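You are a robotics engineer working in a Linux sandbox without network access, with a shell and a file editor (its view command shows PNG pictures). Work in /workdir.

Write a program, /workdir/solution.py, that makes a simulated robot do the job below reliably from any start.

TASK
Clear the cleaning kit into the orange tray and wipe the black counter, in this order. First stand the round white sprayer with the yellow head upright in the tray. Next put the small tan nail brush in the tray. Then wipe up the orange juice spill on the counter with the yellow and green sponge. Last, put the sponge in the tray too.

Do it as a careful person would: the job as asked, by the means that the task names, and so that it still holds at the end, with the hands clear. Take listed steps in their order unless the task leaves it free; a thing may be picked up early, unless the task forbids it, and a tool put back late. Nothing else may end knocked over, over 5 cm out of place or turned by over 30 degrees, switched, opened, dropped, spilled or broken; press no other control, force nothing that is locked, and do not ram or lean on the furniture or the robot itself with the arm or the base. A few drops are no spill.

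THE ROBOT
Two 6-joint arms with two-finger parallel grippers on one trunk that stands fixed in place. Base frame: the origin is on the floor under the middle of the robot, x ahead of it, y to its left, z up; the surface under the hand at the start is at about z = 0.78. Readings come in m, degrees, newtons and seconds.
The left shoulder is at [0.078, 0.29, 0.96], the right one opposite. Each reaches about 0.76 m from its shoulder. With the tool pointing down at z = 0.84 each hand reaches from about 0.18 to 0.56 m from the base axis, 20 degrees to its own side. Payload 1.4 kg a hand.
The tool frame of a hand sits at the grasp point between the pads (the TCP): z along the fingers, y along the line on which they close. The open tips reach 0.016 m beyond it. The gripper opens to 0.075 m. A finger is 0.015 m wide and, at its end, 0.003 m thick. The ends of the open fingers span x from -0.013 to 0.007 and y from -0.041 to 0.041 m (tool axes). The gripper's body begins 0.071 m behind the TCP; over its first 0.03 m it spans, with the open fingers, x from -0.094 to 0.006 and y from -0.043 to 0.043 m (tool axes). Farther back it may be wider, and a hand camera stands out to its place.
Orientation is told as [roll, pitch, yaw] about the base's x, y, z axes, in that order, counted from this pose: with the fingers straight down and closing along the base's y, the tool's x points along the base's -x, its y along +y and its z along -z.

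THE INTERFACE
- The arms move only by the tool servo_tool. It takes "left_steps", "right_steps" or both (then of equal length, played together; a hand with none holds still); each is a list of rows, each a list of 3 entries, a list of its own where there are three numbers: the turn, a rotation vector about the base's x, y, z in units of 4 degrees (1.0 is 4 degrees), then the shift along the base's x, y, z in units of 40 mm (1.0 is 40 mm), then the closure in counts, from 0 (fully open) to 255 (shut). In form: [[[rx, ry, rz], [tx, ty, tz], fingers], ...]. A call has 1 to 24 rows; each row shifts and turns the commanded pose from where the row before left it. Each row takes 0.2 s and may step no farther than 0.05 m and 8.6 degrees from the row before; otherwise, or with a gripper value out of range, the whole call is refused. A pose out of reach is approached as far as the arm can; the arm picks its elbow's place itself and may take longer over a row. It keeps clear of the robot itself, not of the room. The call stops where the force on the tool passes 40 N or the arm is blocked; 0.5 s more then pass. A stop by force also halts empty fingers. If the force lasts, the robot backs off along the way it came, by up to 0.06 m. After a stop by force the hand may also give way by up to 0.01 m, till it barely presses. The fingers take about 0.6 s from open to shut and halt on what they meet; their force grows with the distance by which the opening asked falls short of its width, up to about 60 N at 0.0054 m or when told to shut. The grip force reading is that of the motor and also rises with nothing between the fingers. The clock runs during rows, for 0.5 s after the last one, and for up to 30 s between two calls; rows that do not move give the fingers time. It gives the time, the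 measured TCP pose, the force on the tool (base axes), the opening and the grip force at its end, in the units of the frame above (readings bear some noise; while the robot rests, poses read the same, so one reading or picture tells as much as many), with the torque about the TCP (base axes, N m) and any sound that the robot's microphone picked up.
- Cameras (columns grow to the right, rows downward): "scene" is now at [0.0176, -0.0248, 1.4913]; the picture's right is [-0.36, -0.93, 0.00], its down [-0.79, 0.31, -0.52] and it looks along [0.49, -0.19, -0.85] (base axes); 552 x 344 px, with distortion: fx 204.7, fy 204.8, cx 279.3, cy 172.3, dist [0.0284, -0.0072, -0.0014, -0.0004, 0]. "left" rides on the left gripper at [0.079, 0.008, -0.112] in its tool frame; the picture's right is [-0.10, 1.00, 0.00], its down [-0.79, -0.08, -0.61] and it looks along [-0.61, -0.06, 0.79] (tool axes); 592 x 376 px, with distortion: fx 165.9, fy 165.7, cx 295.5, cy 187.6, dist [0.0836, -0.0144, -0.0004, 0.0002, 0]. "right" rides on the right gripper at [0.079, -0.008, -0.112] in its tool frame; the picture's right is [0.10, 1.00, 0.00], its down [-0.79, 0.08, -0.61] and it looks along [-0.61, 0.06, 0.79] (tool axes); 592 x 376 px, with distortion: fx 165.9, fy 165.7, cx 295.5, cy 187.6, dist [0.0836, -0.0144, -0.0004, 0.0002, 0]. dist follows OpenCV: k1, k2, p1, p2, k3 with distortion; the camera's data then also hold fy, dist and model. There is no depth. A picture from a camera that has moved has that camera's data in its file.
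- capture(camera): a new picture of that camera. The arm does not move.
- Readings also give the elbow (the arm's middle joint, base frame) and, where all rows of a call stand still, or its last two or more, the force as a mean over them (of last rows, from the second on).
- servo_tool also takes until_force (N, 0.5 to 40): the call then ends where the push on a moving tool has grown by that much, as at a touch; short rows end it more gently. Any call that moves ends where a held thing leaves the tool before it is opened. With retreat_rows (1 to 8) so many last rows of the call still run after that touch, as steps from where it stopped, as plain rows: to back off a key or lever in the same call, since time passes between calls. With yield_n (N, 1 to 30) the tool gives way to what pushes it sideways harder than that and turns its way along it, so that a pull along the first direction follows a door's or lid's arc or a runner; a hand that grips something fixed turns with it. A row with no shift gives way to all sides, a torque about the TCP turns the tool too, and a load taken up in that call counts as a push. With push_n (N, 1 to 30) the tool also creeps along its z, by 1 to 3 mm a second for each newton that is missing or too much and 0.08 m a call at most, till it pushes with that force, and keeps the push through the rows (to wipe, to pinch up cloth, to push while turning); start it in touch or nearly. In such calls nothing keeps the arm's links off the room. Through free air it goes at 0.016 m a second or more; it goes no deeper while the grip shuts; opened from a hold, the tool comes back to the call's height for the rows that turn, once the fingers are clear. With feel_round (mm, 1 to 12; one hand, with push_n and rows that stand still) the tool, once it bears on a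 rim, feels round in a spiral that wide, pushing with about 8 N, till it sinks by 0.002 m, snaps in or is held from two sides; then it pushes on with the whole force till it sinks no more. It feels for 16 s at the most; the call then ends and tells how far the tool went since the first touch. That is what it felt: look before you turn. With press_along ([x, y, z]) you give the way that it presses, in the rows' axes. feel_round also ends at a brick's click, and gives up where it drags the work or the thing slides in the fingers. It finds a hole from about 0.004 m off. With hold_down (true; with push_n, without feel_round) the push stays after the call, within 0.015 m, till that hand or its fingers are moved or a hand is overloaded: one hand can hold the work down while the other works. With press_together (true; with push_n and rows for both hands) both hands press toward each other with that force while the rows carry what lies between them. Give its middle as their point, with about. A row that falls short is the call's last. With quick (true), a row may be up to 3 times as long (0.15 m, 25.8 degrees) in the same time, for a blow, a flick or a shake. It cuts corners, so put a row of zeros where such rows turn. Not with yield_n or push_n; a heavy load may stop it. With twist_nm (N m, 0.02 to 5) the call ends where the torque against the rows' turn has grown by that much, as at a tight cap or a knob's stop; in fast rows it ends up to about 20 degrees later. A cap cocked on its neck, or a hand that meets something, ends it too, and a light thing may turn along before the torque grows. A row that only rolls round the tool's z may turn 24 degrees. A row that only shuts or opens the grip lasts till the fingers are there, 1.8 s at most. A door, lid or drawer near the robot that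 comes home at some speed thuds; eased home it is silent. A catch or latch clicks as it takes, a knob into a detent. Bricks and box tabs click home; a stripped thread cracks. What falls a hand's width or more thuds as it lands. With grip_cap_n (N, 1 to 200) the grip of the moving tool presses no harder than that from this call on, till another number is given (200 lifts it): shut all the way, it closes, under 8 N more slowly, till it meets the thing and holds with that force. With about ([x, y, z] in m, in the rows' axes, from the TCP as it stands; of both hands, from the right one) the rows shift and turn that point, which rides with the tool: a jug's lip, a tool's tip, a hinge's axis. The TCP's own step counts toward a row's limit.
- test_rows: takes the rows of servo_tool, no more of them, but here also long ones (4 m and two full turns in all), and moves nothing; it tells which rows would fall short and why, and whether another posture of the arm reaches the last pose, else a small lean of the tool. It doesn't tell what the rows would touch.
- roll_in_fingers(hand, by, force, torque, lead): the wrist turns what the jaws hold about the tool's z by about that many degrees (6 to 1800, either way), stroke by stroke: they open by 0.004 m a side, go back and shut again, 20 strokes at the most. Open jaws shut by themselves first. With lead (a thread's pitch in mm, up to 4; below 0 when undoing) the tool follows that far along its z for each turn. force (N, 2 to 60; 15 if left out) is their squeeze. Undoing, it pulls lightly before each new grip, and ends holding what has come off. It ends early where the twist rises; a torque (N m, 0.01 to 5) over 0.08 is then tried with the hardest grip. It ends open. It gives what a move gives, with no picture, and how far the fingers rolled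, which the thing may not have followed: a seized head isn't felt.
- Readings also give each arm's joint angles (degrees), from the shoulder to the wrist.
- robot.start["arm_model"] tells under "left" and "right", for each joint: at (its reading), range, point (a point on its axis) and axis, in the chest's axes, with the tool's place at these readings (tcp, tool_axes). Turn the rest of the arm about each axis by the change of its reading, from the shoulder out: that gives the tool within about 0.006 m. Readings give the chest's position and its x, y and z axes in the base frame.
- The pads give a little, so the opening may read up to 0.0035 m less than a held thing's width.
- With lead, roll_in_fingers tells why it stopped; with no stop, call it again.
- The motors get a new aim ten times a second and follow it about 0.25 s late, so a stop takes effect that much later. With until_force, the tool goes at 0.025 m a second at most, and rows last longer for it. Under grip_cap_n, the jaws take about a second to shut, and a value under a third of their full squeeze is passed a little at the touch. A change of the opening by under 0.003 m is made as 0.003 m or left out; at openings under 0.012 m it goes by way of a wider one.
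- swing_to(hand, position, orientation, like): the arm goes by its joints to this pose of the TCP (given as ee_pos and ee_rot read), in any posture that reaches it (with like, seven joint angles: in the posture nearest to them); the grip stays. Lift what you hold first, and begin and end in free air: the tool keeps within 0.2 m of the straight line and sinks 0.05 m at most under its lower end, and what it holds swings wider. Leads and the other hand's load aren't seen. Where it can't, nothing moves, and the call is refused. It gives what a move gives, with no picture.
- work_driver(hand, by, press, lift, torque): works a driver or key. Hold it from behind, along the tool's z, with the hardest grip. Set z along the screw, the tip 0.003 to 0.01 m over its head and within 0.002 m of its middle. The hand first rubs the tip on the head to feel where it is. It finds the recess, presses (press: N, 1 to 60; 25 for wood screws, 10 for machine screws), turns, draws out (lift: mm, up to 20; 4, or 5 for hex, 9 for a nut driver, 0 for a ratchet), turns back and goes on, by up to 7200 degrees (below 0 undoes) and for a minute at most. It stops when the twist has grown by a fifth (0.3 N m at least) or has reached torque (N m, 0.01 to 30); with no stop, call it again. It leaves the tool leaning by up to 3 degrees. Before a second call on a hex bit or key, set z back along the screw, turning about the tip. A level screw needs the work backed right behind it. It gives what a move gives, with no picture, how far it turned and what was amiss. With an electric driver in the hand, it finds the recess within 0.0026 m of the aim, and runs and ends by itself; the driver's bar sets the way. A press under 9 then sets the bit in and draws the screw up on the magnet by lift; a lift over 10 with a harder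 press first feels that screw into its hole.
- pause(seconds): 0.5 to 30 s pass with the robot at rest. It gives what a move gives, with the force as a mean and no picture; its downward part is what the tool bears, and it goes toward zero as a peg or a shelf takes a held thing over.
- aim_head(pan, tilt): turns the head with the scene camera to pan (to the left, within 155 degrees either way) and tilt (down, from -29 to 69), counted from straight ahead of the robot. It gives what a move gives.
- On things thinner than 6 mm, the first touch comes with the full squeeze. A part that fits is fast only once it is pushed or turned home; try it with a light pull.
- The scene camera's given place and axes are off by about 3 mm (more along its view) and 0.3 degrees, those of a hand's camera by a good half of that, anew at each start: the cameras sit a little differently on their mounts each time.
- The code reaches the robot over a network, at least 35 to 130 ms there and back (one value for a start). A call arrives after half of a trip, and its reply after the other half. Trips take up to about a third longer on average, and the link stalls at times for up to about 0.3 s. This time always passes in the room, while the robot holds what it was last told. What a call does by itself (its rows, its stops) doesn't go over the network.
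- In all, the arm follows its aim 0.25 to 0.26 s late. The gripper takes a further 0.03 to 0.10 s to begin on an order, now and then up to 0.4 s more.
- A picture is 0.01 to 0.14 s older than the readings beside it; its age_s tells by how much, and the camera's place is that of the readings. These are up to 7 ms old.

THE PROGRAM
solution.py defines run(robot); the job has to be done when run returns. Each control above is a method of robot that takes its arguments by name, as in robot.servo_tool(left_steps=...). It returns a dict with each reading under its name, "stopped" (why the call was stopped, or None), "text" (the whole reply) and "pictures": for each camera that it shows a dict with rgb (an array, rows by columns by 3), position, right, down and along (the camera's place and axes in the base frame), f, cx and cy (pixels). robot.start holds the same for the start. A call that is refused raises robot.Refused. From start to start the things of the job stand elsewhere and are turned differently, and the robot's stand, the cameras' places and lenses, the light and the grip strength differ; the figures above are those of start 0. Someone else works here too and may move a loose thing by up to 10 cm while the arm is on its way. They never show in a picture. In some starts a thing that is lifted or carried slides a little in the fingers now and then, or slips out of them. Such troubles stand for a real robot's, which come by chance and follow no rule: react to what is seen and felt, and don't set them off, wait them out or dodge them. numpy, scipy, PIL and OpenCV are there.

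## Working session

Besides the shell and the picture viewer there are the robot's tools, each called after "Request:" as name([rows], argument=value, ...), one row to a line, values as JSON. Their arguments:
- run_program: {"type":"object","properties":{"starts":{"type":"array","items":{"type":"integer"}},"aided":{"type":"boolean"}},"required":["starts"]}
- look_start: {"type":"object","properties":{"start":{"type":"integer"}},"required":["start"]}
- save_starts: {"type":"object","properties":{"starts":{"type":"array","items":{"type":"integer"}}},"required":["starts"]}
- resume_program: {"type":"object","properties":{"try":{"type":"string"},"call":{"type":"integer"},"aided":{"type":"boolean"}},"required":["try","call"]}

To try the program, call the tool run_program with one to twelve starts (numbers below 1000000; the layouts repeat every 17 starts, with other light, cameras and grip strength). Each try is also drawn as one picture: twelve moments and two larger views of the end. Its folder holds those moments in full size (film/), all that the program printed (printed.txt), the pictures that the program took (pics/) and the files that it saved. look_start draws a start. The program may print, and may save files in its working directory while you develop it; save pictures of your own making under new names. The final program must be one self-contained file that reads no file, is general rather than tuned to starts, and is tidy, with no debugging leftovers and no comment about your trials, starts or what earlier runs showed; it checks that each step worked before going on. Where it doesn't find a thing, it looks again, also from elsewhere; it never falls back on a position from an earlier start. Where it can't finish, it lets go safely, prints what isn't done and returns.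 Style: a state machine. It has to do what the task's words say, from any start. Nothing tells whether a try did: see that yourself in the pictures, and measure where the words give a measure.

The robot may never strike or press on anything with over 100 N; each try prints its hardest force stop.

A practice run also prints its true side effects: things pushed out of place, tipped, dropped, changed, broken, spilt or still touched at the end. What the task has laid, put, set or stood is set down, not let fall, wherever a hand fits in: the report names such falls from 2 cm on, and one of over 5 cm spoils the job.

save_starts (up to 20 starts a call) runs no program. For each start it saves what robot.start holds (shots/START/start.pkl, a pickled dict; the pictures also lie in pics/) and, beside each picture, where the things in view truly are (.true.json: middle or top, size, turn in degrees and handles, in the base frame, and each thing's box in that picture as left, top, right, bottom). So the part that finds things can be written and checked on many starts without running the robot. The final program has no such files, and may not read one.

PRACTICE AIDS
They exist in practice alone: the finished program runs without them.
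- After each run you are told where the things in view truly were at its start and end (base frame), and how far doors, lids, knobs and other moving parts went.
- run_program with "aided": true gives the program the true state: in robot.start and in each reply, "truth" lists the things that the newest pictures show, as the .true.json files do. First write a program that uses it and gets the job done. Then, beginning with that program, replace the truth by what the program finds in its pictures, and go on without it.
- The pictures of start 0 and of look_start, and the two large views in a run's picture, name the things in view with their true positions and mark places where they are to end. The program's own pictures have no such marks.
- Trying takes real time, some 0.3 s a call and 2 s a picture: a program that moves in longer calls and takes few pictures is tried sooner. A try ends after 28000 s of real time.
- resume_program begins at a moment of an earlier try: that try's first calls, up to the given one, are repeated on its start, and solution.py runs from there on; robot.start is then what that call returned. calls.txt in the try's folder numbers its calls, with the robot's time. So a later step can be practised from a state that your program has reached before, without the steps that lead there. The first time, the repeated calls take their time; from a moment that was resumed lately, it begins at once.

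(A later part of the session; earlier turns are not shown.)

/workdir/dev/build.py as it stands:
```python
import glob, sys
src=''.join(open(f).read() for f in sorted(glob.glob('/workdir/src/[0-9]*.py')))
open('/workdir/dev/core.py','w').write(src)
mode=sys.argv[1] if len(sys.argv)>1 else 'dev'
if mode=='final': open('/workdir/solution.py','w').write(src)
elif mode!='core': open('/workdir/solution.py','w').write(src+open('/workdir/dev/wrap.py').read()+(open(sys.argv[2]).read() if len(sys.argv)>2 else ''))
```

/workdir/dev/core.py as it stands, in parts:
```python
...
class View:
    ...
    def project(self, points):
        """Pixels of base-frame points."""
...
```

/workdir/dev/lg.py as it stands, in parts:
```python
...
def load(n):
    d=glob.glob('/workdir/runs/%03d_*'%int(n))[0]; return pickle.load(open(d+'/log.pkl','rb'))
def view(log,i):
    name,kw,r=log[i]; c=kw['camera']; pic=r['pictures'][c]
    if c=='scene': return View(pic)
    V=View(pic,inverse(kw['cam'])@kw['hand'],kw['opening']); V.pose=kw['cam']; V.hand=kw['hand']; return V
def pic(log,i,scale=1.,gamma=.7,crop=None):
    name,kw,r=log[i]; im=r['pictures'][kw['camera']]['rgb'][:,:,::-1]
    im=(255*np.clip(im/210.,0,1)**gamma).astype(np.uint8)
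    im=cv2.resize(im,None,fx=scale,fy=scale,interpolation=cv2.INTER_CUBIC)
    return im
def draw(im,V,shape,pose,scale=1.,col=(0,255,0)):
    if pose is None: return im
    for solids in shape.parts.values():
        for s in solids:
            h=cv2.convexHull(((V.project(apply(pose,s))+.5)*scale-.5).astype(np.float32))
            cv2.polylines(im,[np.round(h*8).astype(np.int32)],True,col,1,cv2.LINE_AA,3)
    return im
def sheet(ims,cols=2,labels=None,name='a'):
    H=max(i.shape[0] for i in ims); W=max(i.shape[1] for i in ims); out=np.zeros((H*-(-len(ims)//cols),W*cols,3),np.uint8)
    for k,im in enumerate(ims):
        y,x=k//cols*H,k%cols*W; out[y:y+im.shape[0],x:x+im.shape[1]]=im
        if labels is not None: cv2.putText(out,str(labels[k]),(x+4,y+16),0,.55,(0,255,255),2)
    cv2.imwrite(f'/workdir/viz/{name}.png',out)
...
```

View /workdir/runs/006_start7/film.png

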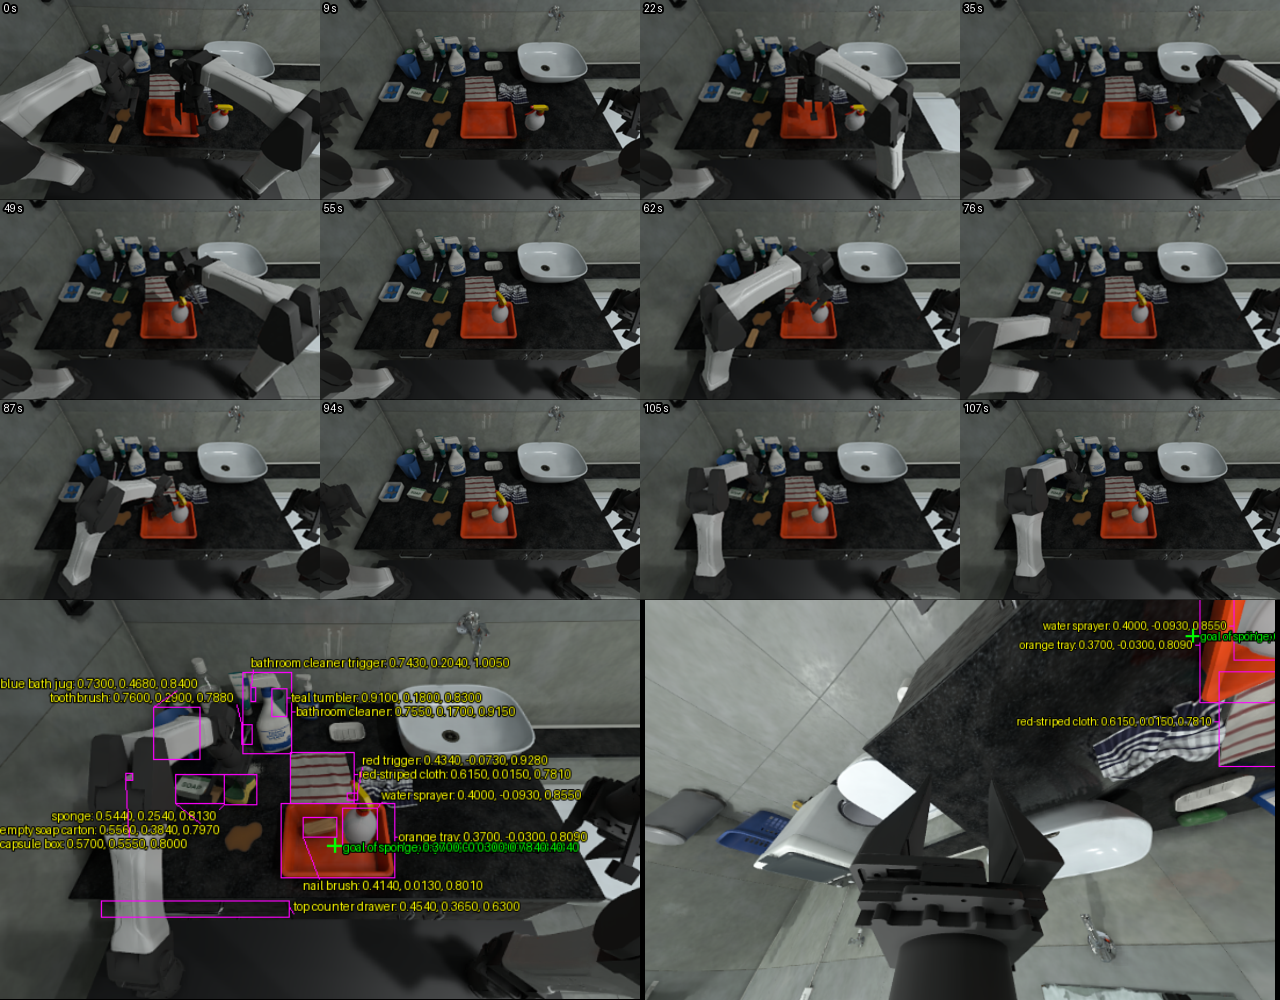

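```bash
cd /workdir; python3 dev/build.py core; grep -n "capture" runs/006_start7/printed.txt | tr '\n' ' '; echo; python3 - <<'E'
import sys; sys.path.insert(0,'dev')
from lg import *
log=load(6)
ids=[i for i,(n,k,r) in enumerate(log) if n=='capture' and k.get('load')]
print(ids)
ims=[]
for i in ids:
    V=view(log,i); k=log[i][1]; sh=globals()[k['load']]
    ims.append(draw(pic(log,i),V,sh,k['hand']@k['held']))
sheet(ims,3,ids)
log=load(8)
for i,(n,k,r) in enumerate(log):
    if n=='capture' and k['camera']=='scene':
        V=view(log,i); P=np.stack(np.meshgrid(np.arange(.33,.46,.01),[.205,.255],indexing='xy'),-1).reshape(-1,2); u=np.round(V.project(np.c_[P,P[:,0]*0+.78])).astype(int)
        print(i,'v',V.value[u[:,1],u[:,0]].astype(int),'s',(V.saturation[u[:,1],u[:,0]]*100).astype(int)[[3,6,9,16,19,22]])
E
```

```text
4:  #4 capture scene 8:  #7 capture right 10:  #9 capture right 12:  #11 capture right 17:  #15 capture right 21:  #18 capture right 27:  #21 capture right 30:  #23 capture right 32:  #25 capture right 35:  #27 capture right 40:  #31 capture right 42:  #33 capture right 44:  #35 capture right 46:  #37 capture scene 48:  #39 capture left 50:  #41 capture left 52:  #43 capture left 56:  #46 capture left 60:  #49 capture left 65:  #51 capture left 68:  #53 capture left 70:  #55 capture left 73:  #57 capture left 78:  #61 capture left 80:  #63 capture left 82:  #65 capture left 84:  #67 capture scene 90:  #70 capture left 95:  #74 capture left 100:  #76 capture left 103:  #78 capture left 105:  #80 capture left 106:  #81 capture scene 
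[25, 27, 31, 55, 57, 61, 80]
8 v [20 13 12 13 18 21 28 25 29 26 21 19 14 16 15 28 53 71 74 73 71 68 70 72 60 15] s [ 7 49 60 51 58 59]
11 v [18 14 10 14 15 17 23 21 23 23 13 14 14 15 13 26 52 68 71 70 71 70 75 72 57 15] s [ 4 33 46 50 57 57]
14 v [17 13 11 13 18 14 18 17 16 14  7  9  8 17 14 23 53 69 71 70 72 67 69 68 54 16] s [ 9 18 23 52 60 60]
17 v [18 11 11 15 18 16 17 15 15 14  7  5 10 18 15 26 56 70 73 69 68 68 69 66 58 16] s [ 9  9 30 46 61 63]
24 v [17 15 13 14 15 15 16 17 17 13  7  7 11 17 16 20 20 24 26 25 21 23 25 24 23 16] s [13  8 13 40 52 46]
32 v [16 15 10 16 20 16 19 13 16 10  6  7  8 15 14 15 15 16 15 14 11 13 14 14 16 17] s [11 15 13  7 11 10]
35 v [16 13 11 10 14 13 19 14 15 11  6  7  9 18 16 12 11 15 16 13  9 11 14 13 19 14] s [14  5 25  4 18 21]
```

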